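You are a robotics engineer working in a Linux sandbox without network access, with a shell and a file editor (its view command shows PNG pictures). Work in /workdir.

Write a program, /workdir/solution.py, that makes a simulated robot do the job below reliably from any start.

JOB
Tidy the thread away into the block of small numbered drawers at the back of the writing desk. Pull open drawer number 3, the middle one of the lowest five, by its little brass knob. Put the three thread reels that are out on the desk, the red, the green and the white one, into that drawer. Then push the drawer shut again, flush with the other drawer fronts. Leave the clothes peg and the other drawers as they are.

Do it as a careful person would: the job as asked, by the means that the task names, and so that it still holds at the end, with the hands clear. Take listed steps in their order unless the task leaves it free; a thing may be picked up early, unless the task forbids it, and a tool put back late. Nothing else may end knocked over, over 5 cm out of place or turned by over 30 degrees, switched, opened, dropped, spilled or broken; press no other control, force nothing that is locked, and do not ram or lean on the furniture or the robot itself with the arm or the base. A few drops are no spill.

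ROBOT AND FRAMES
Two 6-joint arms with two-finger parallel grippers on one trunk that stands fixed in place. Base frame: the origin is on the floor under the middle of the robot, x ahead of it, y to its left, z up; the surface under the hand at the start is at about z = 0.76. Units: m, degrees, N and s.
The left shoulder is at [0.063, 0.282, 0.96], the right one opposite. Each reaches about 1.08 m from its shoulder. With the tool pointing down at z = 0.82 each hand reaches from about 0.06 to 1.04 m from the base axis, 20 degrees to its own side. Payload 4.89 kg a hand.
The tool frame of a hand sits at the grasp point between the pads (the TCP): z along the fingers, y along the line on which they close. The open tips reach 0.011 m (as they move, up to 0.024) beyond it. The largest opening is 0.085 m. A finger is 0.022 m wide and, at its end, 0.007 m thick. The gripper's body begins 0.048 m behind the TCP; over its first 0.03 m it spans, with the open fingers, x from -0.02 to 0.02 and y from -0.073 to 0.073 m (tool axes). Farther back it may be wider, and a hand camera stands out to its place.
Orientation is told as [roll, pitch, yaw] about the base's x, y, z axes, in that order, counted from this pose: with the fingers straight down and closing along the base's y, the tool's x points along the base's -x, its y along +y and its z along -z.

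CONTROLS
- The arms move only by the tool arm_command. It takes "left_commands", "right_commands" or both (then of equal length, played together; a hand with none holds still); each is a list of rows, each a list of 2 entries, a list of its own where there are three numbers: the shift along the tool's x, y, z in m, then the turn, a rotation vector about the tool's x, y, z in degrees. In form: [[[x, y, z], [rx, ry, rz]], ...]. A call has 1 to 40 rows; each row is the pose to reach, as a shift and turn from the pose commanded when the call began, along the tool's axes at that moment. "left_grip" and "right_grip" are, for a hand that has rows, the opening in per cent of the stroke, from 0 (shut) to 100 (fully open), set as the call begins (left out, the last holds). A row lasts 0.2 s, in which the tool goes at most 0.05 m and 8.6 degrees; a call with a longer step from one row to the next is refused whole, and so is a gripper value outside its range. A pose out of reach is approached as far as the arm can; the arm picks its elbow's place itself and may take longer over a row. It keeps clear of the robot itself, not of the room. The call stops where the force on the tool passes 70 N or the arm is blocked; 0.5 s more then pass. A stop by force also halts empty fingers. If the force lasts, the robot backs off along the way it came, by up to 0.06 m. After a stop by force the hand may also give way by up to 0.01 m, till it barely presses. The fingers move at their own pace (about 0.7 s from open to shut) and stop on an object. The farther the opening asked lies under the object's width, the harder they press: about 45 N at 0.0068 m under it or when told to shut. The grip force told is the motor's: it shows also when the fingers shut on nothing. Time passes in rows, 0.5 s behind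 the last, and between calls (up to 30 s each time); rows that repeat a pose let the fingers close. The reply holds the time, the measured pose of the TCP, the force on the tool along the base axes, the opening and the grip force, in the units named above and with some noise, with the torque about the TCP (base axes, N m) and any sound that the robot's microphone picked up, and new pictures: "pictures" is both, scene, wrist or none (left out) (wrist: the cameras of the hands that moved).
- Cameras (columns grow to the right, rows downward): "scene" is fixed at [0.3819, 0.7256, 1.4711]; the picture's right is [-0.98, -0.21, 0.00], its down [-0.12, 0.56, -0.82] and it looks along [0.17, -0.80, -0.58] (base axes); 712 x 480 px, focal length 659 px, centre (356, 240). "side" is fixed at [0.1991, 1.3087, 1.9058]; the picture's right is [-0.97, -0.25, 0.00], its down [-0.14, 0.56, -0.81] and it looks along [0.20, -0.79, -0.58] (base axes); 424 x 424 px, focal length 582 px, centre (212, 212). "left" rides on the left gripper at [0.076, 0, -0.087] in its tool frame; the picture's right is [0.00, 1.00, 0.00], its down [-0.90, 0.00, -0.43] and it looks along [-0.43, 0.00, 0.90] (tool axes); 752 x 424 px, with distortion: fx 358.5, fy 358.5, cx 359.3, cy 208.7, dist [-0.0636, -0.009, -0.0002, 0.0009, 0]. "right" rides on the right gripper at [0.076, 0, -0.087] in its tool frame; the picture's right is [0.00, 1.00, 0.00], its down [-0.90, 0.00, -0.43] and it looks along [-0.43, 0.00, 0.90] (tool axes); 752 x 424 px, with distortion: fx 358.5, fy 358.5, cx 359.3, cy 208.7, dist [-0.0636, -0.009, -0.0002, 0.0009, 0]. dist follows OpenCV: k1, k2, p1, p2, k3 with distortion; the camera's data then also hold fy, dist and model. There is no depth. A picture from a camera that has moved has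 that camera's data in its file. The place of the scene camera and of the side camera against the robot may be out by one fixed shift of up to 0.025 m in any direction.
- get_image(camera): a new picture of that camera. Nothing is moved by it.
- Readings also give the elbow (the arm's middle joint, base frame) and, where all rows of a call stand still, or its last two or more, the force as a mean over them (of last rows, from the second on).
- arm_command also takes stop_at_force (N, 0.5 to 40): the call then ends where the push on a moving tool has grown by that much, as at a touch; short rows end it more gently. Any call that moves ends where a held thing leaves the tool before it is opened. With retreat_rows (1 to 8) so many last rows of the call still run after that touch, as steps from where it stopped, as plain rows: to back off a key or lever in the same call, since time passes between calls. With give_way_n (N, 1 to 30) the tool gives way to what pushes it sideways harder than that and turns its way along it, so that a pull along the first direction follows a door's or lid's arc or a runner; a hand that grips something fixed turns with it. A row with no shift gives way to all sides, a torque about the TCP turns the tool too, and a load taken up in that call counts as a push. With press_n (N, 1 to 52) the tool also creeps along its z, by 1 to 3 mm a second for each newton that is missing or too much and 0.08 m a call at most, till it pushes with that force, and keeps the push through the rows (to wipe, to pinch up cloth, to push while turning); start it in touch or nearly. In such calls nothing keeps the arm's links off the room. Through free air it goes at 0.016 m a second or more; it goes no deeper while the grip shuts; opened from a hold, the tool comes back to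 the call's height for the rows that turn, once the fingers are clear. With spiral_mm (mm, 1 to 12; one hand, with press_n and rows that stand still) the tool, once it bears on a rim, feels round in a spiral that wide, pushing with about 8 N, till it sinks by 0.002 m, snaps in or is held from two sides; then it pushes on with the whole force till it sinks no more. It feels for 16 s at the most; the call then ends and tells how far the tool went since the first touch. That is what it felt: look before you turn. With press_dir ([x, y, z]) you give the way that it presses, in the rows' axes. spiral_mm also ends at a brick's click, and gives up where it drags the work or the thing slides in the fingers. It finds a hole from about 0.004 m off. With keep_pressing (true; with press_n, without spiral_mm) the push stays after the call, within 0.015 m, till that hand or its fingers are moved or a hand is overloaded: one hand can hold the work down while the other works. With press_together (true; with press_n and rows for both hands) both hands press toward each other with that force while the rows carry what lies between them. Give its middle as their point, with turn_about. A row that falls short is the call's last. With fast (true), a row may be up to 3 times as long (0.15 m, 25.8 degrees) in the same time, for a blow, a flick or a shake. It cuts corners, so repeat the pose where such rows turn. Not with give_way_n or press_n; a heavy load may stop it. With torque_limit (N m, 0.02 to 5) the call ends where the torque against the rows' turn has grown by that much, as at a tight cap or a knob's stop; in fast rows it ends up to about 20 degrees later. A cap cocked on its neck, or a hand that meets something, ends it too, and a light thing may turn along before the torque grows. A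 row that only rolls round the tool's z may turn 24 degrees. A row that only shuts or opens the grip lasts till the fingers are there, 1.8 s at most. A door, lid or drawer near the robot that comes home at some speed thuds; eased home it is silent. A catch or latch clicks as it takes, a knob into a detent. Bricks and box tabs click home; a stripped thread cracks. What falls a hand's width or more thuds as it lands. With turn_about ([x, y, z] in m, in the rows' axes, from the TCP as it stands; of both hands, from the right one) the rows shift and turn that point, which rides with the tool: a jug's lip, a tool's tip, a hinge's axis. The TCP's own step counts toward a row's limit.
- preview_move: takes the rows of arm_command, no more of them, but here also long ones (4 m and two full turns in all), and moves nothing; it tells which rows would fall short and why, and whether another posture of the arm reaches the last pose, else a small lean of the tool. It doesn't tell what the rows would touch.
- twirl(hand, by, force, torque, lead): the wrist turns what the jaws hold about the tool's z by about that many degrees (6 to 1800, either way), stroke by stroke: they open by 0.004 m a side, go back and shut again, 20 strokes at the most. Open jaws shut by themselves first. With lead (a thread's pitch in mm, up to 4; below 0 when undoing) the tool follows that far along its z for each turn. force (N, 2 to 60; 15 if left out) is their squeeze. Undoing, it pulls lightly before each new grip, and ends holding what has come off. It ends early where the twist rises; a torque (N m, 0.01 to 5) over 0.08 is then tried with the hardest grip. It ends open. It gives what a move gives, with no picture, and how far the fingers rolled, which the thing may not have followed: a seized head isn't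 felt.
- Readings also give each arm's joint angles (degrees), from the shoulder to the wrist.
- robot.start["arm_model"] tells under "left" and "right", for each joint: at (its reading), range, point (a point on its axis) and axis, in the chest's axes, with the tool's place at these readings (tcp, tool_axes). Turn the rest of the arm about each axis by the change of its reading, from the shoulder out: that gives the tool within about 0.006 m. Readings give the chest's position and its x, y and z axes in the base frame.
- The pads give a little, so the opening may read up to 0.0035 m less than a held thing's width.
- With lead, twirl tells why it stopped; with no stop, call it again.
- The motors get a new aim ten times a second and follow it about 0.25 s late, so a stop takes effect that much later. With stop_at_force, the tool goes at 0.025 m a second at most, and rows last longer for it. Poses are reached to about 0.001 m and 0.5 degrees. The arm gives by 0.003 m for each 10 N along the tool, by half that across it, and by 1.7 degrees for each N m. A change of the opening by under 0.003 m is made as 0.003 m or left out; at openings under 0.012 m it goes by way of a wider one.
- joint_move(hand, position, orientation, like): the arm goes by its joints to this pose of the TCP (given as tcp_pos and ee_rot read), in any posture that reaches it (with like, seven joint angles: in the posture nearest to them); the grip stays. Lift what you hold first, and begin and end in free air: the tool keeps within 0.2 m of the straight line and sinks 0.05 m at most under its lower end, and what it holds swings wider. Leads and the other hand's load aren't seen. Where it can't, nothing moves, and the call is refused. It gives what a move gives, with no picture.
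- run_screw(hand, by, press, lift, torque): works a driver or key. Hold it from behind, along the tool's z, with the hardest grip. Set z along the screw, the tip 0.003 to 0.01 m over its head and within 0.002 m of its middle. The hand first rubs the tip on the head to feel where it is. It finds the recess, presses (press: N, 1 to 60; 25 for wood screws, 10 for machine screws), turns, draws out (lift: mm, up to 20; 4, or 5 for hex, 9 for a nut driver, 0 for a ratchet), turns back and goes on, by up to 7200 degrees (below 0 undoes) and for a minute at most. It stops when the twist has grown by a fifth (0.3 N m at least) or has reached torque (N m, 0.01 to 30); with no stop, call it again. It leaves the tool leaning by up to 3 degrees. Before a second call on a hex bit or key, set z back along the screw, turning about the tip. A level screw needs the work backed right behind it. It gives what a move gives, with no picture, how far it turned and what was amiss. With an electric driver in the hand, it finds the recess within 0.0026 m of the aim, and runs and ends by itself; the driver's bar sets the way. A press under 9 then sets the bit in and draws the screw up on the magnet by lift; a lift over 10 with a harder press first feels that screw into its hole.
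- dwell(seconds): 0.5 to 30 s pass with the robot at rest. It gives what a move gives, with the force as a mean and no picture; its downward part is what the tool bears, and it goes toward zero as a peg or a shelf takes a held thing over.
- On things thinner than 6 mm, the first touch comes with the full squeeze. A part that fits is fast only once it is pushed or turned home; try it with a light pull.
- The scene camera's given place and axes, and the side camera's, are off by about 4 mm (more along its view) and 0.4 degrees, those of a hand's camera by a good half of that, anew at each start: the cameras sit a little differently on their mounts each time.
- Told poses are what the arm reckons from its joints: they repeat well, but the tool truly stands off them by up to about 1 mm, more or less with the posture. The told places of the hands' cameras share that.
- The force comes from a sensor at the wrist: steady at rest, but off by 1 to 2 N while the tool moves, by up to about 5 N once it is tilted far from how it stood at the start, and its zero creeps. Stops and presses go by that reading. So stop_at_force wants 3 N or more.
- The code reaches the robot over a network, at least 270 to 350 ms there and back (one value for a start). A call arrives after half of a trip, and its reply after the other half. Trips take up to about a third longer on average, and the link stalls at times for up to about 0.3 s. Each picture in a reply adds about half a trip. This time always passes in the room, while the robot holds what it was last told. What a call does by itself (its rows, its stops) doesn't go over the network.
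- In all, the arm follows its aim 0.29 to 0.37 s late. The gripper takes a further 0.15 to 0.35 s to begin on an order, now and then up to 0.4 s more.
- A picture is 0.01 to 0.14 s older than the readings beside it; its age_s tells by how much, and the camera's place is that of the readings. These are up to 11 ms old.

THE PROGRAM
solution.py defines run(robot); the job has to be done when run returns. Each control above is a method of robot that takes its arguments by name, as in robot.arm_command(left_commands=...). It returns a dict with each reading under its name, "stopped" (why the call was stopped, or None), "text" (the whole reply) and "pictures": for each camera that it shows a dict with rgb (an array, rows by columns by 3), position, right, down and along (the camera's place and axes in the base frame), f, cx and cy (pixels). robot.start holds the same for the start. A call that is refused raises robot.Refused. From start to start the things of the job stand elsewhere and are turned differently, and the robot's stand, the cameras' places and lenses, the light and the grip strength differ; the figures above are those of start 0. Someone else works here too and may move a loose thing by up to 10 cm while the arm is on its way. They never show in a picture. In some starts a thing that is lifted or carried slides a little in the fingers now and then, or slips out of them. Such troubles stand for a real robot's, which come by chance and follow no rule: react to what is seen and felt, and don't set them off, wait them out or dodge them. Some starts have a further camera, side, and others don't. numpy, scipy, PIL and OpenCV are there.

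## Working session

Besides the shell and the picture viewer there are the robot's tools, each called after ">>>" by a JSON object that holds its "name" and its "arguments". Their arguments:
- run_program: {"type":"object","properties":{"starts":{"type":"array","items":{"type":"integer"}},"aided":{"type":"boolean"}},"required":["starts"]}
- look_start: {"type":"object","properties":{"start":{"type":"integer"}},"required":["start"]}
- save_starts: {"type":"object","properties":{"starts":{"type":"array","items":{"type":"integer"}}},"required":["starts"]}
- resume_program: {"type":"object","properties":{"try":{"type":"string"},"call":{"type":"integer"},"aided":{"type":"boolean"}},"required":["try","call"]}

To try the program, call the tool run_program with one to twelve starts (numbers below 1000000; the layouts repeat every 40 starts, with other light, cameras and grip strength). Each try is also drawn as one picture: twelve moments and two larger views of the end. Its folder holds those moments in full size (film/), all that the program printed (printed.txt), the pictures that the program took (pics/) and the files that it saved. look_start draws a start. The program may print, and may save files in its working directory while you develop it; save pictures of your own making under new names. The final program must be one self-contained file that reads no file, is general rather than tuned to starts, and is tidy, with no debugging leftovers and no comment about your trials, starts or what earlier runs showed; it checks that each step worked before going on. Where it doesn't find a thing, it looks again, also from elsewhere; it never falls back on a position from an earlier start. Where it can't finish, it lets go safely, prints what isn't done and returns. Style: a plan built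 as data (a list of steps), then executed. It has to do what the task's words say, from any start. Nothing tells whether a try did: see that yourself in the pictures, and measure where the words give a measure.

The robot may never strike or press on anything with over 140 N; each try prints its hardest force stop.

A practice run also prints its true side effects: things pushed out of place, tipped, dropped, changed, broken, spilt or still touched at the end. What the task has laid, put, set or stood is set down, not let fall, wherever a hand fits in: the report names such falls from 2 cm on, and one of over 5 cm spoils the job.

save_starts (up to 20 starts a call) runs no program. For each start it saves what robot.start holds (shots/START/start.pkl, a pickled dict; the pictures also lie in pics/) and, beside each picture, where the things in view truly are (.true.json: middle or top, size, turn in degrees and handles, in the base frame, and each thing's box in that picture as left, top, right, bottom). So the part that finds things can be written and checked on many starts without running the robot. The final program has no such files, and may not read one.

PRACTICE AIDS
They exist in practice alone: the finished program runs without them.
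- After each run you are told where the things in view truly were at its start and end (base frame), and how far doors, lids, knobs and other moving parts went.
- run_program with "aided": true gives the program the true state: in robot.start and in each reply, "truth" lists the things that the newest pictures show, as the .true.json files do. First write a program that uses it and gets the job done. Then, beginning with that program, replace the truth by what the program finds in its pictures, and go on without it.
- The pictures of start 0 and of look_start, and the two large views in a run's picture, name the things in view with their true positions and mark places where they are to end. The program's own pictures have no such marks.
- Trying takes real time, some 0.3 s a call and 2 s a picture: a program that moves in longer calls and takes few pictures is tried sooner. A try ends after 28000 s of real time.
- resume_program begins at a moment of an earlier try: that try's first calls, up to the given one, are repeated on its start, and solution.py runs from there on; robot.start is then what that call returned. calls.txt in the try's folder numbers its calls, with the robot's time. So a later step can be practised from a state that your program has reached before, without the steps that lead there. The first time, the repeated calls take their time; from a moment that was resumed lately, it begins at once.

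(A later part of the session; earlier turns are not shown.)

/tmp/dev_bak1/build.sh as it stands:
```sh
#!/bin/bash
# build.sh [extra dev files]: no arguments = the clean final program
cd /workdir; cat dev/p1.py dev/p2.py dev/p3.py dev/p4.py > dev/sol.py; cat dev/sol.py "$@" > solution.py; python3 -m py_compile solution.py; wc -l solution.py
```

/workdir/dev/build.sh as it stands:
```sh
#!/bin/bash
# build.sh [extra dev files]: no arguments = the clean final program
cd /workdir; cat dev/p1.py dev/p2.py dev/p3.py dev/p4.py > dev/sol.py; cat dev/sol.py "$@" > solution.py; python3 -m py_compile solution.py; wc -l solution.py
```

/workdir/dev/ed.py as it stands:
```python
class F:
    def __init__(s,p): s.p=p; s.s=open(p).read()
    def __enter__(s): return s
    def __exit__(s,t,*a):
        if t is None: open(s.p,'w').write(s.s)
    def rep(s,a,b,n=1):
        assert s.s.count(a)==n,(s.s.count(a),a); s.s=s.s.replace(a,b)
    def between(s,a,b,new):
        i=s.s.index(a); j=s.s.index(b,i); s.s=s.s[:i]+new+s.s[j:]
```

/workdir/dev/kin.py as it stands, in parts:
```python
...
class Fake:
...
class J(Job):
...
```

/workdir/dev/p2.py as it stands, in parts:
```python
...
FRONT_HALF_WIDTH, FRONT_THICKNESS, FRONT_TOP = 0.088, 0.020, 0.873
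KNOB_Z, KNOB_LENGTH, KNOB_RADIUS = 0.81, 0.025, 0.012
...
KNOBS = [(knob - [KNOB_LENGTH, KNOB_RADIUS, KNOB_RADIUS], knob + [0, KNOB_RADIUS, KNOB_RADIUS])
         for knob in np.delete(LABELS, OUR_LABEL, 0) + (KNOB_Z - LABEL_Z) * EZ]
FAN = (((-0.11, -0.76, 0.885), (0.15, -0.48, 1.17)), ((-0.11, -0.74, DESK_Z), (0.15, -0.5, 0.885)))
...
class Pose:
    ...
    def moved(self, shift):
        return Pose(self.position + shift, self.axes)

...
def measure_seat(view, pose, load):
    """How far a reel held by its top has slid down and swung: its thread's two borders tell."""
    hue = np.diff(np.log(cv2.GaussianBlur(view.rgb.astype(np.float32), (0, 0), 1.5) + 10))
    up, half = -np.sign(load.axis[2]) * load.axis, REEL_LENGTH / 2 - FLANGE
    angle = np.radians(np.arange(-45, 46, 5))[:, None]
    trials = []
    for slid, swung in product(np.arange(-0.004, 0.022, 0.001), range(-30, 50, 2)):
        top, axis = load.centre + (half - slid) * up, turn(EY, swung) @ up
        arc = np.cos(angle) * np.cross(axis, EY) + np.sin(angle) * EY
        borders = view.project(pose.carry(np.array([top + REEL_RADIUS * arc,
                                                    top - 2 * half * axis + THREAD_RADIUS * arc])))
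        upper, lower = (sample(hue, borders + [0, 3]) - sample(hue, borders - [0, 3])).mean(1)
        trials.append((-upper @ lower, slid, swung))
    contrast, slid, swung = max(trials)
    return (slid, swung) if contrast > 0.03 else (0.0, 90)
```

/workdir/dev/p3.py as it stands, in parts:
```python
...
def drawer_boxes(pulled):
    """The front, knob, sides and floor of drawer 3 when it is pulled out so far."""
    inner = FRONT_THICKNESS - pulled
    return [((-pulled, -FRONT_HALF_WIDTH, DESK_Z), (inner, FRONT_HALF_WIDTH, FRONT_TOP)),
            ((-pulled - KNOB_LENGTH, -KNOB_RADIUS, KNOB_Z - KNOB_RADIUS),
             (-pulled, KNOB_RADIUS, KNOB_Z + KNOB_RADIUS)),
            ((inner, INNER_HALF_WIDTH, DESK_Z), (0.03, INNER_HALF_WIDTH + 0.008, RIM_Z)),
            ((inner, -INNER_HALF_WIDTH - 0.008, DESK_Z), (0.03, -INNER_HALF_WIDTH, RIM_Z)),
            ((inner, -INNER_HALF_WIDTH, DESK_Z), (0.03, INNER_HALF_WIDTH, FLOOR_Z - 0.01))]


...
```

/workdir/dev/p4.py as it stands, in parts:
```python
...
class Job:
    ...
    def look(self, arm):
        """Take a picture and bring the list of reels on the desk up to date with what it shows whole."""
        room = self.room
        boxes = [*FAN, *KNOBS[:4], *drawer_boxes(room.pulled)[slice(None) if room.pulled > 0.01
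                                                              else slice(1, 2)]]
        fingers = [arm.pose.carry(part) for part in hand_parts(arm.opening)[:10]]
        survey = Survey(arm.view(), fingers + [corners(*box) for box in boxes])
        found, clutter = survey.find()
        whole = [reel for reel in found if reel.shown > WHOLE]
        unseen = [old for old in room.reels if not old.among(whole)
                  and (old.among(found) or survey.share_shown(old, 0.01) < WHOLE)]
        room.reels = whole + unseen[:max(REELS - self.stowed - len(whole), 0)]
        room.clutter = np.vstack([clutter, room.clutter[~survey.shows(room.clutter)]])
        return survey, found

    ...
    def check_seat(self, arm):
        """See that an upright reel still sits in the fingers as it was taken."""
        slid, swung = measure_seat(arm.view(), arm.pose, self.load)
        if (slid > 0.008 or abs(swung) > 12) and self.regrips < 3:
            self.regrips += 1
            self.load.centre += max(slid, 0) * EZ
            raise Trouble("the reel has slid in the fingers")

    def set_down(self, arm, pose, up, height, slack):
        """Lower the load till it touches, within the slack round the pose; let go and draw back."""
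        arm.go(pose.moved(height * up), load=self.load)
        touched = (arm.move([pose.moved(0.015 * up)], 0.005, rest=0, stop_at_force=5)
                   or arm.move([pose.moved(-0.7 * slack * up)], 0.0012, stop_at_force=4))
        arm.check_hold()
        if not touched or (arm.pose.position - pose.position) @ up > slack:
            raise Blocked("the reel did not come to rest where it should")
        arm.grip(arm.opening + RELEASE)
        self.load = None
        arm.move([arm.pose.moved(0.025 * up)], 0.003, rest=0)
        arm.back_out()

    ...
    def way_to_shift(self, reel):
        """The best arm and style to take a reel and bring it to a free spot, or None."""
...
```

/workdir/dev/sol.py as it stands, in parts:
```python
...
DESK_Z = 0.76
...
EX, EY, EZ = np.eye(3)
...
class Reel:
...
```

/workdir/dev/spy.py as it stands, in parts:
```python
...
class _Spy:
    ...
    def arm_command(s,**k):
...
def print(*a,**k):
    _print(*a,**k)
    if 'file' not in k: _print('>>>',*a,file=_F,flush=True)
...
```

```bash
cd /workdir; cat > dev/km.py <<'E'
import sys; sys.path.insert(0,'dev')
from kin import *
def m(desk):
    f=Fake(desk,[],None,0); j=J(f); j.room.desk=np.array([*desk,0.]); out=[str(desk)]
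    for x in (-.02,-.03,-.04,-.05,-.07,-.1,-.13,-.2,-.345):
        row=''
        for y in np.arange(.14,-.59,-.01):
            r=Reel(np.array([x,y,.781]),EZ); j.room.reels=[r]; w=j.way_to_shift(r)
            row+='#' if not w else '.' if w[0].hand=='left' else 'r'
        out.append('%5.0f %s'%(x*1000,row))
    return '\n'.join(out)
print('\n'.join(Pool(2).map(m,[(.688,.02),(.688,.17),(.788,.12),(.888,.02),(.888,.17)])))
E
python3 dev/km.py
```

```text
(0.688, 0.02)
  -20 ##.......####...####.......####...###........####...###r#################
  -30 ....................................................r##.....#############
  -40 .............................................................############
  -50 .............................................................############
  -70 .............................................................############
 -100 .................................................................########
 -130 ..................................................................rrrrrrr
 -200 ........................................................................r
 -345 .........................................................................
(0.688, 0.17)
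  -20 ##.......####...####.......####...###........####...###.#################
  -30 .....................................................##.....#############
  -40 .............................................................############
  -50 .............................................................############
  -70 .............................................................############
 -100 .................................................................########
 -130 ..................................................................rrrrrrr
 -200 .........................................................................
 -345 .........................................................................
(0.788, 0.12)
  -20 ##.......####...####.......####...###........####...###.#################
  -30 ....................................................r##.....#############
  -40 .............................................................############
  -50 .............................................................############
  -70 .............................................................############
 -100 .................................................................########
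 -130 ..................................................................rrrrrrr
 -200 .........................................................................
 -345 .........................................................................
(0.888, 0.02)
  -20 ##.......####...####.......####...###.rrrrrrr####rrr###r#################
  -30 ..................................rrr......rrrrrrrrrr##rrrrr#############
  -40 ..............................................rrrrrrrrrrrrrrr############
  -50 ...............................................rrrrrrrrrrrrrr############
  -70 .................................................rrrrrrrrrrrr############
 -100 ....................................................rrrrrrrrrrrrr########
 -130 .......................................................rrrrrrrrrrrrrrrrrr
 -200 ............................................................rrrrrrrrrrrrr
 -345 .....................................................................rrrr
(0.888, 0.17)
  -20 ##.......####...####.......####...###........####...###r#################
  -30 ....................................................r##.....#############
  -40 .............................................................############
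  -50 .............................................................############
  -70 .............................................................############
 -100 .................................................................########
 -130 ..................................................................rrrrrrr
 -200 .........................................................................
 -345 .........................................................................
```

```bash
cd /workdir; python3 dev/kin.py slip 0 300; python3 dev/kin.py one 1000 1700 | grep -v Pushing
```

```text
9 False [0.838, 0.07] lU[-304 -140] lU[-288 -197] slip lL[-287 -181] lU[-220 -180] lU[-208 -467] lU[-190 -300] slip lL[ -81 -107] {'Pushing the drawer in for a moment to ge': 21} (13, 0.13)
169 True [0.838, 0.07] lU[-304 -140] slip lU[-288 -197] slip lL[-267  -56] lU[-221 -210] lU[-208 -467] lU[-190 -300] rL[-204 -124] {'Trouble: there is no room to take the re': 1} (2, 0.13)
ok 299 of 300 takes [ 0  0  0 28 40 11 34 32 17 16 25 17 16 14 13  8  7  5  5  4  1  2  0  0  0  0  1  2  0  0  2] cpu 1.7733333333333334 13 high 0
ok 692 of 700 takes [  8  94 468 130] cpu 0.38285714285714284 7 high 1
```

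```bash
cd /workdir; cat > dev/hook.py <<'E'
_cnt={}
def HOOK(s,h,k,who):
    if who.endswith('stow/set_down/go'):
        n=_cnt[id(s)]=_cnt.get(id(s),0)+1
        g=np.random.default_rng(int(s.start['left_tcp_pos'][0]*1e4))
        if n==g.integers(1,4):
            sh=[float(g.uniform(-.005,0)),float(g.uniform(-.04,.02)),0]
            s.r.arm_command(left_commands=[[sh,[0,0,0]]]*3)
            s.r.arm_command(left_commands=[[[0,0,0],[0,0,0]]]*5,left_grip=60)
            s.r.arm_command(left_commands=[[[-sh[0],-sh[1],0],[0,0,0]]]*6,left_grip=0)
            print('TEST DROP',n,sh)
    return k
E
bash dev/build.sh dev/spy.py dev/hook.py
```

```text
1360 solution.py
```

>>> {"name": "run_program", "arguments": {"starts": [22,23,25,26], "aided": true}}

```text
start 22: the program ran to its end; ended at 274 s after 109 calls; force stops 0; side effects: reel was dropped, not set down; thread reel was let fall 10 cm into its place; picture: runs/012_start22/film.png
truly, at the start (base frame, m): sewing drawer number three middle [0.848, 0.22, 0.815], slid to 0.0 (shut 0.0, open 0.133); thread reel middle [0.629, 0.175, 0.781], turned -127.0 degrees; thread reel middle [0.586, 0.009, 0.781], turned -176.0 degrees; thread reel middle [0.611, -0.194, 0.781], turned 169.0 degrees; sewing drawer number fifteen middle [0.848, -0.138, 1.045], slid to 0.0 (shut 0.0, open 0.133); sewing drawer number twelve middle [0.848, 0.399, 1.045], slid to 0.0 (shut 0.0, open 0.133); desk fan vanes middle [0.753, -0.4, 1.025], turned to 0.0 degrees (shut 0.0, open 180.0); sewing drawer number thirteen middle [0.848, 0.22, 1.045], slid to 0.0 (shut 0.0, open 0.133); sewing drawer number fourteen middle [0.848, 0.041, 1.045], slid to 0.0 (shut 0.0, open 0.133); sewing drawer number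 ten middle [0.848, -0.138, 0.93], slid to 0.0 (shut 0.0, open 0.133); sewing drawer number seven middle [0.848, 0.399, 0.93], slid to 0.0 (shut 0.0, open 0.133); clothes peg middle [0.55, -0.218, 0.765], turned -90.0 degrees; sewing drawer number eight middle [0.848, 0.22, 0.93], slid to 0.0 (shut 0.0, open 0.133); sewing drawer number eleven middle [0.848, 0.579, 1.045], slid to 0.0 (shut 0.0, open 0.133); sewing drawer number nine middle [0.848, 0.041, 0.93], slid to 0.0 (shut 0.0, open 0.133); sewing drawer number six middle [0.848, 0.579, 0.93], slid to 0.0 (shut 0.0, open 0.133)
truly, at the end (base frame, m): sewing drawer number three middle [0.848, 0.22, 0.815], slid to 0.0 (shut 0.0, open 0.133); thread reel middle [0.867, 0.2, 0.798], turned -165.0 degrees; thread reel middle [0.834, 0.265, 0.804], turned -179.0 degrees; thread reel middle [0.832, 0.171, 0.804], turned 162.0 degrees; desk fan vanes middle [0.753, -0.4, 1.025], turned to 0.0 degrees (shut 0.0, open 180.0); sewing drawer number eleven middle [0.848, 0.579, 1.045], slid to 0.0 (shut 0.0, open 0.133); sewing drawer number twelve middle [0.848, 0.399, 1.045], slid to 0.0 (shut 0.0, open 0.133); sewing drawer number six middle [0.848, 0.579, 0.93], slid to 0.0 (shut 0.0, open 0.133); sewing drawer number seven middle [0.848, 0.399, 0.93], slid to 0.0 (shut 0.0, open 0.133); desk fan speed dial middle [0.725, -0.4, 0.807], turned to 0.0 degrees (shut 0.0, open 120.0); desk fan middle [0.795, -0.4, 0.959], turned -90.0 degrees
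truly, parts that move: sewing drawer number three slides from 0 (shut) to 133 (open) mm: 0 at the start, 0 to 132.6 on the way, 0 at the end; sewing drawer number fifteen slides from 0 (shut) to 133 (open) mm: 0 at the start, 0 to 0 on the way, 0 at the end; sewing drawer number twelve slides from 0 (shut) to 133 (open) mm: 0 at the start, 0 to 0 on the way, 0 at the end; desk fan vanes turns from 0 (shut) to 180 (open) degrees: 0 at the start, 0 to 0 on the way, 0 at the end; sewing drawer number thirteen slides from 0 (shut) to 133 (open) mm: 0 at the start, 0 to 0 on the way, 0 at the end; sewing drawer number fourteen slides from 0 (shut) to 133 (open) mm: 0 at the start, 0 to 0 on the way, 0 at the end; sewing drawer number ten slides from 0 (shut) to 133 (open) mm: 0 at the start, 0 to 0 on the way, 0 at the end; sewing drawer number seven slides from 0 (shut) to 133 (open) mm: 0 at the start, 0 to 0 on the way, 0 at the end
Done: draw the hands back.
Done: find the block of drawers.
Done: measure where drawer 3 is.
Trouble: the fingers did not shut on the reel.
Done: clear the way and pull drawer 3 open.
TEST DROP 3 [-0.0021265694436314996, -0.03217063616167108, 0]
Trouble: the reel slipped out of the fingers.
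Done: put the three reels into the drawer.
Done: push the drawer shut.
Done: take the hands clear.

start 23: the program ran to its end; ended at 387 s after 158 calls; force stops 0; side effects: reel was dropped, not set down; thread reel was let fall 9 cm into its place; picture: runs/012_start23/film.png
truly, at the start (base frame, m): sewing drawer number three middle [0.748, 0.17, 0.815], slid to 0.0 (shut 0.0, open 0.133); thread reel middle [0.388, 0.096, 0.781], turned -50.0 degrees; thread reel middle [0.563, -0.051, 0.781], turned -50.0 degrees; thread reel middle [0.402, -0.069, 0.781], turned 102.0 degrees; sewing drawer number twelve middle [0.748, 0.349, 1.045], slid to 0.0 (shut 0.0, open 0.133); sewing drawer number fifteen middle [0.748, -0.188, 1.045], slid to 0.0 (shut 0.0, open 0.133); sewing drawer number thirteen middle [0.748, 0.17, 1.045], slid to 0.0 (shut 0.0, open 0.133); sewing drawer number seven middle [0.748, 0.349, 0.93], slid to 0.0 (shut 0.0, open 0.133); thread reel middle [0.79, -0.214, 1.034], turned -93.0 degrees; thread reel middle [0.793, -0.16, 1.034], turned -92.0 degrees; sewing drawer number fourteen middle [0.748, -0.009, 1.045], slid to 0.0 (shut 0.0, open 0.133); sewing drawer number eleven middle [0.748, 0.528, 1.045], slid to 0.0 (shut 0.0, open 0.133); sewing drawer number eight middle [0.748, 0.17, 0.93], slid to 0.0 (shut 0.0, open 0.133); desk fan vanes middle [0.653, -0.45, 1.025], turned to 0.0 degrees (shut 0.0, open 180.0); sewing drawer number ten middle [0.748, -0.188, 0.93], slid to 0.0 (shut 0.0, open 0.133); thread reel middle [0.791, -0.036, 1.034], turned -91.0 degrees
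truly, at the end (base frame, m): sewing drawer number three middle [0.748, 0.17, 0.815], slid to 0.0 (shut 0.0, open 0.133); thread reel middle [0.734, 0.218, 0.804], turned -55.0 degrees; thread reel middle [0.777, 0.166, 0.804], turned -80.0 degrees; thread reel middle [0.732, 0.123, 0.804], turned 164.0 degrees; desk fan vanes middle [0.653, -0.45, 1.025], turned to 0.0 degrees (shut 0.0, open 180.0); desk fan speed dial middle [0.625, -0.45, 0.807], turned to 0.0 degrees (shut 0.0, open 120.0); desk fan middle [0.695, -0.45, 0.959], turned -90.0 degrees; sewing drawer number twelve middle [0.748, 0.349, 1.045], slid to 0.0 (shut 0.0, open 0.133); sewing drawer number six middle [0.748, 0.528, 0.93], slid to 0.0 (shut 0.0, open 0.133); sewing drawer number seven middle [0.748, 0.349, 0.93], slid to 0.0 (shut 0.0, open 0.133)
truly, parts that move: sewing drawer number three slides from 0 (shut) to 133 (open) mm: 0 at the start, 0 to 132.6 on the way, 0 at the end; sewing drawer number twelve slides from 0 (shut) to 133 (open) mm: 0 at the start, 0 to 0 on the way, 0 at the end; sewing drawer number fifteen slides from 0 (shut) to 133 (open) mm: 0 at the start, 0 to 0 on the way, 0 at the end; sewing drawer number thirteen slides from 0 (shut) to 133 (open) mm: 0 at the start, 0 to 0 on the way, 0 at the end; sewing drawer number seven slides from 0 (shut) to 133 (open) mm: 0 at the start, 0 to 0 on the way, 0 at the end; sewing drawer number fourteen slides from 0 (shut) to 133 (open) mm: 0 at the start, 0 to 0 on the way, 0 at the end; sewing drawer number eleven slides from 0 (shut) to 133 (open) mm: 0 at the start, 0 to 0 on the way, 0 at the end; sewing drawer number eight slides from 0 (shut) to 133 (open) mm: 0 at the start, 0 to 0 on the way, 0 at the end
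Done: draw the hands back.
Done: find the block of drawers.
Done: measure where drawer 3 is.
Done: clear the way and pull drawer 3 open.
Trouble: the reel has slid in the fingers.
Trouble: the reel slipped out of the fingers.
TEST DROP 2 [-0.0029987368367406513, -0.003597531330283482, 0]
Trouble: the reel slipped out of the fingers.
Pushing the drawer in for a moment to get at a reel.
Done: put the three reels into the drawer.
Done: push the drawer shut.
Done: take the hands clear.

start 25: the program ran to its end; ended at 239 s after 98 calls; force stops 0; side effects: reel was dropped, not set down; thread reel was let fall 9 cm into its place; picture: runs/012_start25/film.png
truly, at the start (base frame, m): sewing drawer number three middle [0.848, 0.071, 0.815], slid to 0.0 (shut 0.0, open 0.133); thread reel middle [0.554, 0.034, 0.781], turned 107.0 degrees; thread reel middle [0.549, -0.174, 0.781], turned 58.0 degrees; thread reel middle [0.647, -0.127, 0.781], turned 2.0 degrees; sewing drawer number twelve middle [0.848, 0.25, 1.045], slid to 0.0 (shut 0.0, open 0.133); sewing drawer number eleven middle [0.848, 0.429, 1.045], slid to 0.0 (shut 0.0, open 0.133); thread reel middle [0.891, 0.275, 1.034], turned -87.0 degrees; sewing drawer number seven middle [0.848, 0.25, 0.93], slid to 0.0 (shut 0.0, open 0.133); sewing drawer number thirteen middle [0.848, 0.071, 1.045], slid to 0.0 (shut 0.0, open 0.133); sewing drawer number fourteen middle [0.848, -0.109, 1.045], slid to 0.0 (shut 0.0, open 0.133); sewing drawer number fifteen middle [0.848, -0.287, 1.045], slid to 0.0 (shut 0.0, open 0.133); sewing drawer number six middle [0.848, 0.429, 0.93], slid to 0.0 (shut 0.0, open 0.133); sewing drawer number eight middle [0.848, 0.071, 0.93], slid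 to 0.0 (shut 0.0, open 0.133); thread reel middle [0.892, -0.082, 1.034], turned -88.0 degrees; sewing drawer number nine middle [0.848, -0.109, 0.93], slid to 0.0 (shut 0.0, open 0.133); thread reel middle [0.892, 0.097, 0.919], turned -96.0 degrees
truly, at the end (base frame, m): sewing drawer number three middle [0.848, 0.071, 0.815], slid to 0.0 (shut 0.0, open 0.133); thread reel middle [0.835, 0.024, 0.804], turned 109.0 degrees; thread reel middle [0.834, 0.12, 0.804], turned 59.0 degrees; thread reel middle [0.855, 0.082, 0.804], turned 17.0 degrees; desk fan vanes middle [0.753, -0.55, 1.025], turned to 0.0 degrees (shut 0.0, open 180.0); sewing drawer number eleven middle [0.848, 0.429, 1.045], slid to 0.0 (shut 0.0, open 0.133); desk fan speed dial middle [0.725, -0.55, 0.807], turned to 0.0 degrees (shut 0.0, open 120.0); desk fan middle [0.795, -0.55, 0.959], turned -90.0 degrees; sewing drawer number twelve middle [0.848, 0.25, 1.045], slid to 0.0 (shut 0.0, open 0.133); sewing drawer number six middle [0.848, 0.429, 0.93], slid to 0.0 (shut 0.0, open 0.133); sewing drawer number seven middle [0.848, 0.25, 0.93], slid to 0.0 (shut 0.0, open 0.133); thread reel middle [0.891, 0.275, 1.034], turned -87.0 degrees
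truly, parts that move: sewing drawer number three slides from 0 (shut) to 133 (open) mm: 0 at the start, 0 to 132.6 on the way, 0 at the end; sewing drawer number twelve slides from 0 (shut) to 133 (open) mm: 0 at the start, 0 to 0 on the way, 0 at the end; sewing drawer number eleven slides from 0 (shut) to 133 (open) mm: 0 at the start, 0 to 0 on the way, 0 at the end; sewing drawer number seven slides from 0 (shut) to 133 (open) mm: 0 at the start, 0 to 0 on the way, 0 at the end; sewing drawer number thirteen slides from 0 (shut) to 133 (open) mm: 0 at the start, 0 to 0 on the way, 0 at the end; sewing drawer number fourteen slides from 0 (shut) to 133 (open) mm: 0 at the start, 0 to 0 on the way, 0 at the end; sewing drawer number fifteen slides from 0 (shut) to 133 (open) mm: 0 at the start, 0 to 0 on the way, 0 at the end; sewing drawer number six slides from 0 (shut) to 133 (open) mm: 0 at the start, 0 to 0 on the way, 0 at the end
Done: draw the hands back.
Done: find the block of drawers.
Done: measure where drawer 3 is.
Done: clear the way and pull drawer 3 open.
Trouble: the reel is no longer where it was.
TEST DROP 3 [-0.004875952088485837, 0.00432545188843686, 0]
Trouble: the reel slipped out of the fingers.
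Done: put the three reels into the drawer.
Done: push the drawer shut.
Done: take the hands clear.

start 26: the program ran to its end; ended at 247 s after 100 calls; force stops 0; side effects: reel was dropped, not set down; thread reel was let fall 10 cm into its place; picture: runs/012_start26/film.png
truly, at the start (base frame, m): sewing drawer number three middle [0.748, 0.02, 0.815], slid to 0.0 (shut 0.0, open 0.133); thread reel middle [0.502, 0.005, 0.781], turned 100.0 degrees; thread reel middle [0.518, -0.306, 0.781], turned -56.0 degrees; thread reel middle [0.405, -0.295, 0.781], turned 29.0 degrees; sewing drawer number thirteen middle [0.748, 0.02, 1.045], slid to 0.0 (shut 0.0, open 0.133); sewing drawer number twelve middle [0.748, 0.199, 1.045], slid to 0.0 (shut 0.0, open 0.133); sewing drawer number eight middle [0.748, 0.02, 0.93], slid to 0.0 (shut 0.0, open 0.133); thread reel middle [0.793, 0.173, 1.034], turned -92.0 degrees; sewing drawer number seven middle [0.748, 0.199, 0.93], slid to 0.0 (shut 0.0, open 0.133); thread reel middle [0.791, 0.225, 1.034], turned -87.0 degrees; sewing drawer number fifteen middle [0.748, -0.338, 1.045], slid to 0.0 (shut 0.0, open 0.133); sewing drawer number fourteen middle [0.748, -0.159, 1.045], slid to 0.0 (shut 0.0, open 0.133); desk fan vanes middle [0.653, -0.6, 1.025], turned to 0.0 degrees (shut 0.0, open 180.0); sewing drawer number nine middle [0.748, -0.159, 0.93], slid to 0.0 (shut 0.0, open 0.133); sewing drawer number eleven middle [0.748, 0.378, 1.045], slid to 0.0 (shut 0.0, open 0.133); sewing drawer number two middle [0.748, 0.199, 0.815], slid to 0.0 (shut 0.0, open 0.133)
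truly, at the end (base frame, m): sewing drawer number three middle [0.748, 0.02, 0.815], slid to 0.0 (shut 0.0, open 0.133); thread reel middle [0.787, 0.006, 0.804], turned 78.0 degrees; thread reel middle [0.734, -0.027, 0.804], turned -55.0 degrees; thread reel middle [0.735, 0.067, 0.804], turned 27.0 degrees; desk fan vanes middle [0.653, -0.6, 1.025], turned to 0.0 degrees (shut 0.0, open 180.0); sewing drawer number eleven middle [0.748, 0.378, 1.045], slid to 0.0 (shut 0.0, open 0.133); desk fan speed dial middle [0.625, -0.6, 0.807], turned to 0.0 degrees (shut 0.0, open 120.0); desk fan middle [0.695, -0.6, 0.959], turned -90.0 degrees; sewing drawer number twelve middle [0.748, 0.199, 1.045], slid to 0.0 (shut 0.0, open 0.133); sewing drawer number six middle [0.748, 0.378, 0.93], slid to 0.0 (shut 0.0, open 0.133); clothes peg middle [0.45, -0.437, 0.765], turned -90.0 degrees; thread reel middle [0.791, 0.352, 1.034], turned -90.0 degrees; thread reel middle [0.791, 0.407, 1.034], turned -85.0 degrees; sewing drawer number seven middle [0.748, 0.199, 0.93], slid to 0.0 (shut 0.0, open 0.133); thread reel middle [0.791, 0.225, 1.034], turned -87.0 degrees; thread reel middle [0.793, 0.173, 1.034], turned -92.0 degrees
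truly, parts that move: sewing drawer number three slides from 0 (shut) to 133 (open) mm: 0 at the start, 0 to 132.6 on the way, 0 at the end; sewing drawer number thirteen slides from 0 (shut) to 133 (open) mm: 0 at the start, 0 to 0 on the way, 0 at the end; sewing drawer number twelve slides from 0 (shut) to 133 (open) mm: 0 at the start, 0 to 0 on the way, 0 at the end; sewing drawer number eight slides from 0 (shut) to 133 (open) mm: 0 at the start, 0 to 0 on the way, 0 at the end; sewing drawer number seven slides from 0 (shut) to 133 (open) mm: 0 at the start, 0 to 0 on the way, 0 at the end; sewing drawer number fifteen slides from 0 (shut) to 133 (open) mm: 0 at the start, 0 to 0 on the way, 0 at the end; sewing drawer number fourteen slides from 0 (shut) to 133 (open) mm: 0 at the start, 0 to 0 on the way, 0 at the end; desk fan vanes turns from 0 (shut) to 180 (open) degrees: 0 at the start, 0 to 0 on the way, 0 at the end
Done: draw the hands back.
Done: find the block of drawers.
Done: measure where drawer 3 is.
Done: clear the way and pull drawer 3 open.
TEST DROP 2 [-0.0007342577428475468, 0.010733836099570349, 0]
Trouble: the reel slipped out of the fingers.
Done: put the three reels into the drawer.
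Done: push the drawer shut.
Done: take the hands clear.
```

```bash
cd /workdir; grep -B7 -A14 "has slid" runs/012_start23/trace.txt | sed 's/  */ /g' | cut -c1-150; grep -h "LOOK_INSIDE\|CHOOSE" runs/012_start2[36]/trace.txt | cut -c1-230
```

```text
 67.9 l stow_reels/stow/take/grip 6 [-0.3006 -0.0739 0.8052] [0.0, 0.1, 0.0] op 0.0304 F [-0.3, 0.0, -0.1] 
 69.8 l stow_reels/stow/take 5 [-0.3006 -0.074 0.8609] [0.0, 0.1, 0.0] op 0.0304 F [-0.1, -0.1, -0.2] 
 INHAND err mm [-0.8 0.6 -0.3] tilt 0 model 0
SEAT #8 0 -2
 74.2 l stow_reels/stow/go 14 [-0.0875 0.0005 0.931 ] [0.0, 0.1, 0.0] op 0.0304 F [-1.1, -0.7, 0.3] 
 INHAND err mm [-3.8 0.8 0.8] tilt 2 model 0
SEAT #9 21 -12
>>> Trouble: the reel has slid in the fingers.
 76.5 l recover 4 [-0.0876 0.0004 0.9311] [0.0, 0.1, 0.0] op 0.0304 F [-0.8, -1.3, 0.2] 
 INHAND err mm [ -3.9 0.9 -20.1] tilt 2 model 0
 77.9 l recover 2 [-0.0876 0.0004 0.9311] [0.0, 0.1, 0.0] op 0.0304 F [-0.8, -0.8, 0.3] 
 INHAND err mm [ -3.9 0.9 -20.1] tilt 2 model 0
 81.7 l recover/put_on_desk/set_down/go 14 [-0.1311 0.1803 0.8809] [0.0, 0.1, 0.0] op 0.0304 F [-0.6, -0.9, 0.2] 
 INHAND err mm [ -3.6 0.1 -20.3] tilt 2 model 0
 84.2 l recover/put_on_desk/set_down 8 [-0.1306 0.1802 0.8415] [0.0, 0.1, 0.0] op 0.0304 F [-0.6, -0.5, 0.4] 
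 INHAND err mm [ -4.1 0.2 -19.7] tilt 2 model 0
 91.5 l recover/put_on_desk/set_down 37 [-0.1298 0.1804 0.8064] [0.0, 0.1, 0.5] op 0.0304 F [-0.9, -0.3, 0.7] STOP stopped in row 32 (left hand): the 
 INHAND err mm [ -3.4 1. -20.8] tilt 2 model 0
 94.0 l recover/put_on_desk/set_down/grip 6 [-0.1298 0.1804 0.8064] [0.0, 0.1, 0.5] op 0.0371 F [-1.2, -0.1, 0.8] 
 INHAND err mm [ -2.3 -0. -19.8] tilt 0 model 0
 96.8 l recover/put_on_desk/set_down 9 [-0.13 0.1804 0.8315] [0.0, 0.0, 0.5] op 0.0371 F [-0.7, -0.1, -0.9] 
 98.7 l recover/put_on_desk/set_down 5 [-0.1302 0.1795 0.8811] [0.0, 0.1, 0.0] op 0.0371 F [-0.3, -0.3, -0.8] 
LOOK_INSIDE #6 (['U[-31. -28.] err[-2.7 -0.7] t0', 'U[-31.  27.] err[-1.8 -0.2] t0'], 'stowed', 0) cpu 0.1
CHOOSE_BERTH #6 [ 0.025  0.044  0.    20.   ] cpu 0.0
LOOK_INSIDE #11 (['U[-31. -28.] err[-2.2 -0.2] t0', 'U[-31.  28.] err[-1.8  0.3] t0'], 'stowed', 0) cpu 0.1
CHOOSE_BERTH #11 [ 0.025  0.044  0.    20.   ] cpu 0.0
LOOK_INSIDE #15 (['U[-31. -28.] err[-2.7 -0.2] t0', 'U[-31.  28.] err[-1.8  0.3] t0'], 'stowed', 0) cpu 0.1
CHOOSE_BERTH #16 [ 0.025  0.044  0.    20.   ] cpu 0.0
LOOK_INSIDE #20 (['U[-86.  47.] err[-0.8 -0.3] t0', 'U[-31. -28.] err[-2.7 -0.2] t0', 'U[-31.  28.] err[-1.8  0.3] t0'], 'stowed', 1) cpu 0.1
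CHOOSE_BERTH #20 [  0.025  -0.044   0.    -20.   ] cpu 0.0
LOOK_INSIDE #25 (['U[-87.  47.] err[-1.3 -0.3] t0', 'U[-19. -33.] err[-1.7 -0.2] t0', 'U[-44.  -4.] err[-1.8  0.2] t0', 'U[-29.  31.] err[-2.3 -0.7] t0'], 'stowed', 2) cpu 0.1
CHOOSE_BERTH #25 [  0.025  -0.044   0.    -20.   ] cpu 0.0
LOOK_INSIDE #30 (['U[-20. -33.] err[-2.2 -0.2] t0', 'U[-44.  -5.] err[-1.8 -0.3] t0', 'U[-29.  31.] err[-2.3 -0.7] t0', 'U[-87.  47.] err[-1.3 -0.3] t0'], 'stowed', 2) cpu 0.1
CHOOSE_BERTH #30 [  0.025  -0.044   0.    -20.   ] cpu 0.0
LOOK_INSIDE #34 (['U[-19. -33.] err[-1.7 -0.2] t0', 'U[-44.  -4.] err[-1.8  0.2] t0', 'U[-86.  47.] err[-0.8 -0.3] t0', 'U[-29.  31.] err[-2.3 -0.7] t0', 'U[-89. -47.] err[-0.7  0.7] t0'], 'stowed', 3) cpu 0.1
LOOK_INSIDE #7 (['U[-31. -27.] err[-2.   0.3] t0', 'U[-31.  28.] err[-1.5 -0.2] t0'], 'stowed', 0) cpu 0.1
CHOOSE_BERTH #7 [ 0.025  0.044  0.    20.   ] cpu 0.0
LOOK_INSIDE #11 (['U[-31. -27.] err[-2.5  0.3] t0', 'U[-31.  28.] err[-1.5 -0.2] t0', 'U[-86.  46.] err[-0.5 -0.7] t0'], 'stowed', 1) cpu 0.1
CHOOSE_BERTH #11 [  0.025  -0.044   0.    -20.   ] cpu 0.0
LOOK_INSIDE #16 (['U[-16. -39.] err[-2.  -0.2] t0', 'U[-86.  46.] err[-0.5 -0.7] t0', 'U[-31.  29.] err[-2.  -0.7] t0', 'U[-36. -14.] err[-2.   0.8] t0'], 'stowed', 2) cpu 0.1
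CHOOSE_BERTH #16 [  0.025  -0.044   0.    -20.   ] cpu 0.0
LOOK_INSIDE #20 (['U[-16. -39.] err[-2.  -0.2] t0', 'U[-35. -14.] err[-1.5  0.8] t0', 'U[-31.  29.] err[-2.  -0.2] t0', 'U[-86.  46.] err[-0.5 -0.7] t0', 'U[-88. -44.] err[-1.   3.8] t0'], 'stowed', 3) cpu 0.1
```

```bash
cd /workdir; python3 - <<'E'
import sys,re; sys.path.insert(0,'dev')
from ed import F
with F('dev/p2.py') as f:
    f.rep("np.arange(-0.004, 0.022, 0.001)","np.arange(-0.014, 0.022, 0.001)")
    f.s=re.sub(r' *self\.log = .*\n','',f.s)
with F('dev/p4.py') as f:
    f.rep("if (slid > 0.008 or","if (abs(slid) > 0.0085 or")
    f.rep("pose.moved(-0.7 * slack * up)","pose.moved(-0.05 * up)")
    f.rep("Lower the load till it touches, within the slack round the pose; let go and draw back.","Lower the load till it touches, at most the slack above the pose; let go and draw back.")
    f.rep('''        boxes = [*FAN, *KNOBS[:4], *drawer_boxes(room.pulled)[slice(None) if room.pulled > 0.01
                                                              else slice(1, 2)]]
''','''        knob, *drawer = drawer_boxes(room.pulled)
        boxes = [*FAN, *KNOBS[:4], knob, *(drawer if room.pulled > 0.01 else [])]
''')
with F('dev/p3.py') as f:
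    f.rep("The front, knob, sides","The knob, front, sides")
    f.rep('''    return [((-pulled, -FRONT_HALF_WIDTH, DESK_Z), (inner, FRONT_HALF_WIDTH, FRONT_TOP)),
            ((-pulled - KNOB_LENGTH, -KNOB_RADIUS, KNOB_Z - KNOB_RADIUS),
             (-pulled, KNOB_RADIUS, KNOB_Z + KNOB_RADIUS)),
''','''    return [((-pulled - KNOB_LENGTH, -KNOB_RADIUS, KNOB_Z - KNOB_RADIUS),
             (-pulled, KNOB_RADIUS, KNOB_Z + KNOB_RADIUS)),
            ((-pulled, -FRONT_HALF_WIDTH, DESK_Z), (inner, FRONT_HALF_WIDTH, FRONT_TOP)),
''')
E
bash dev/build.sh dev/spy.py; awk 'length>100{print FILENAME": "FNR": "length}' dev/p?.py | tr '\n' ';'; python3 dev/kin.py slip 300 340
```

```text
1347 solution.py
dev/p1.py: 72: 101;dev/p2.py: 125: 106;dev/p2.py: 206: 101;dev/p3.py: 50: 101;dev/p3.py: 137: 101;dev/p3.py: 163: 101;dev/p4.py: 85: 102;dev/p4.py: 94: 105;dev/p4.py: 176: 103;dev/p4.py: 238: 101;dev/p4.py: 296: 101;dev/p4.py: 324: 103;dev/p4.py: 336: 105;dev/p4.py: 344: 102;dev/p4.py: 350: 101;dev/p4.py: 412: 102;dev/p4.py: 461: 102;ok 40 of 40 takes [0 0 0 4 4 1 9 6 3 3 1 1 0 2 2 1 1 2] cpu 1.8 4 high 0
```

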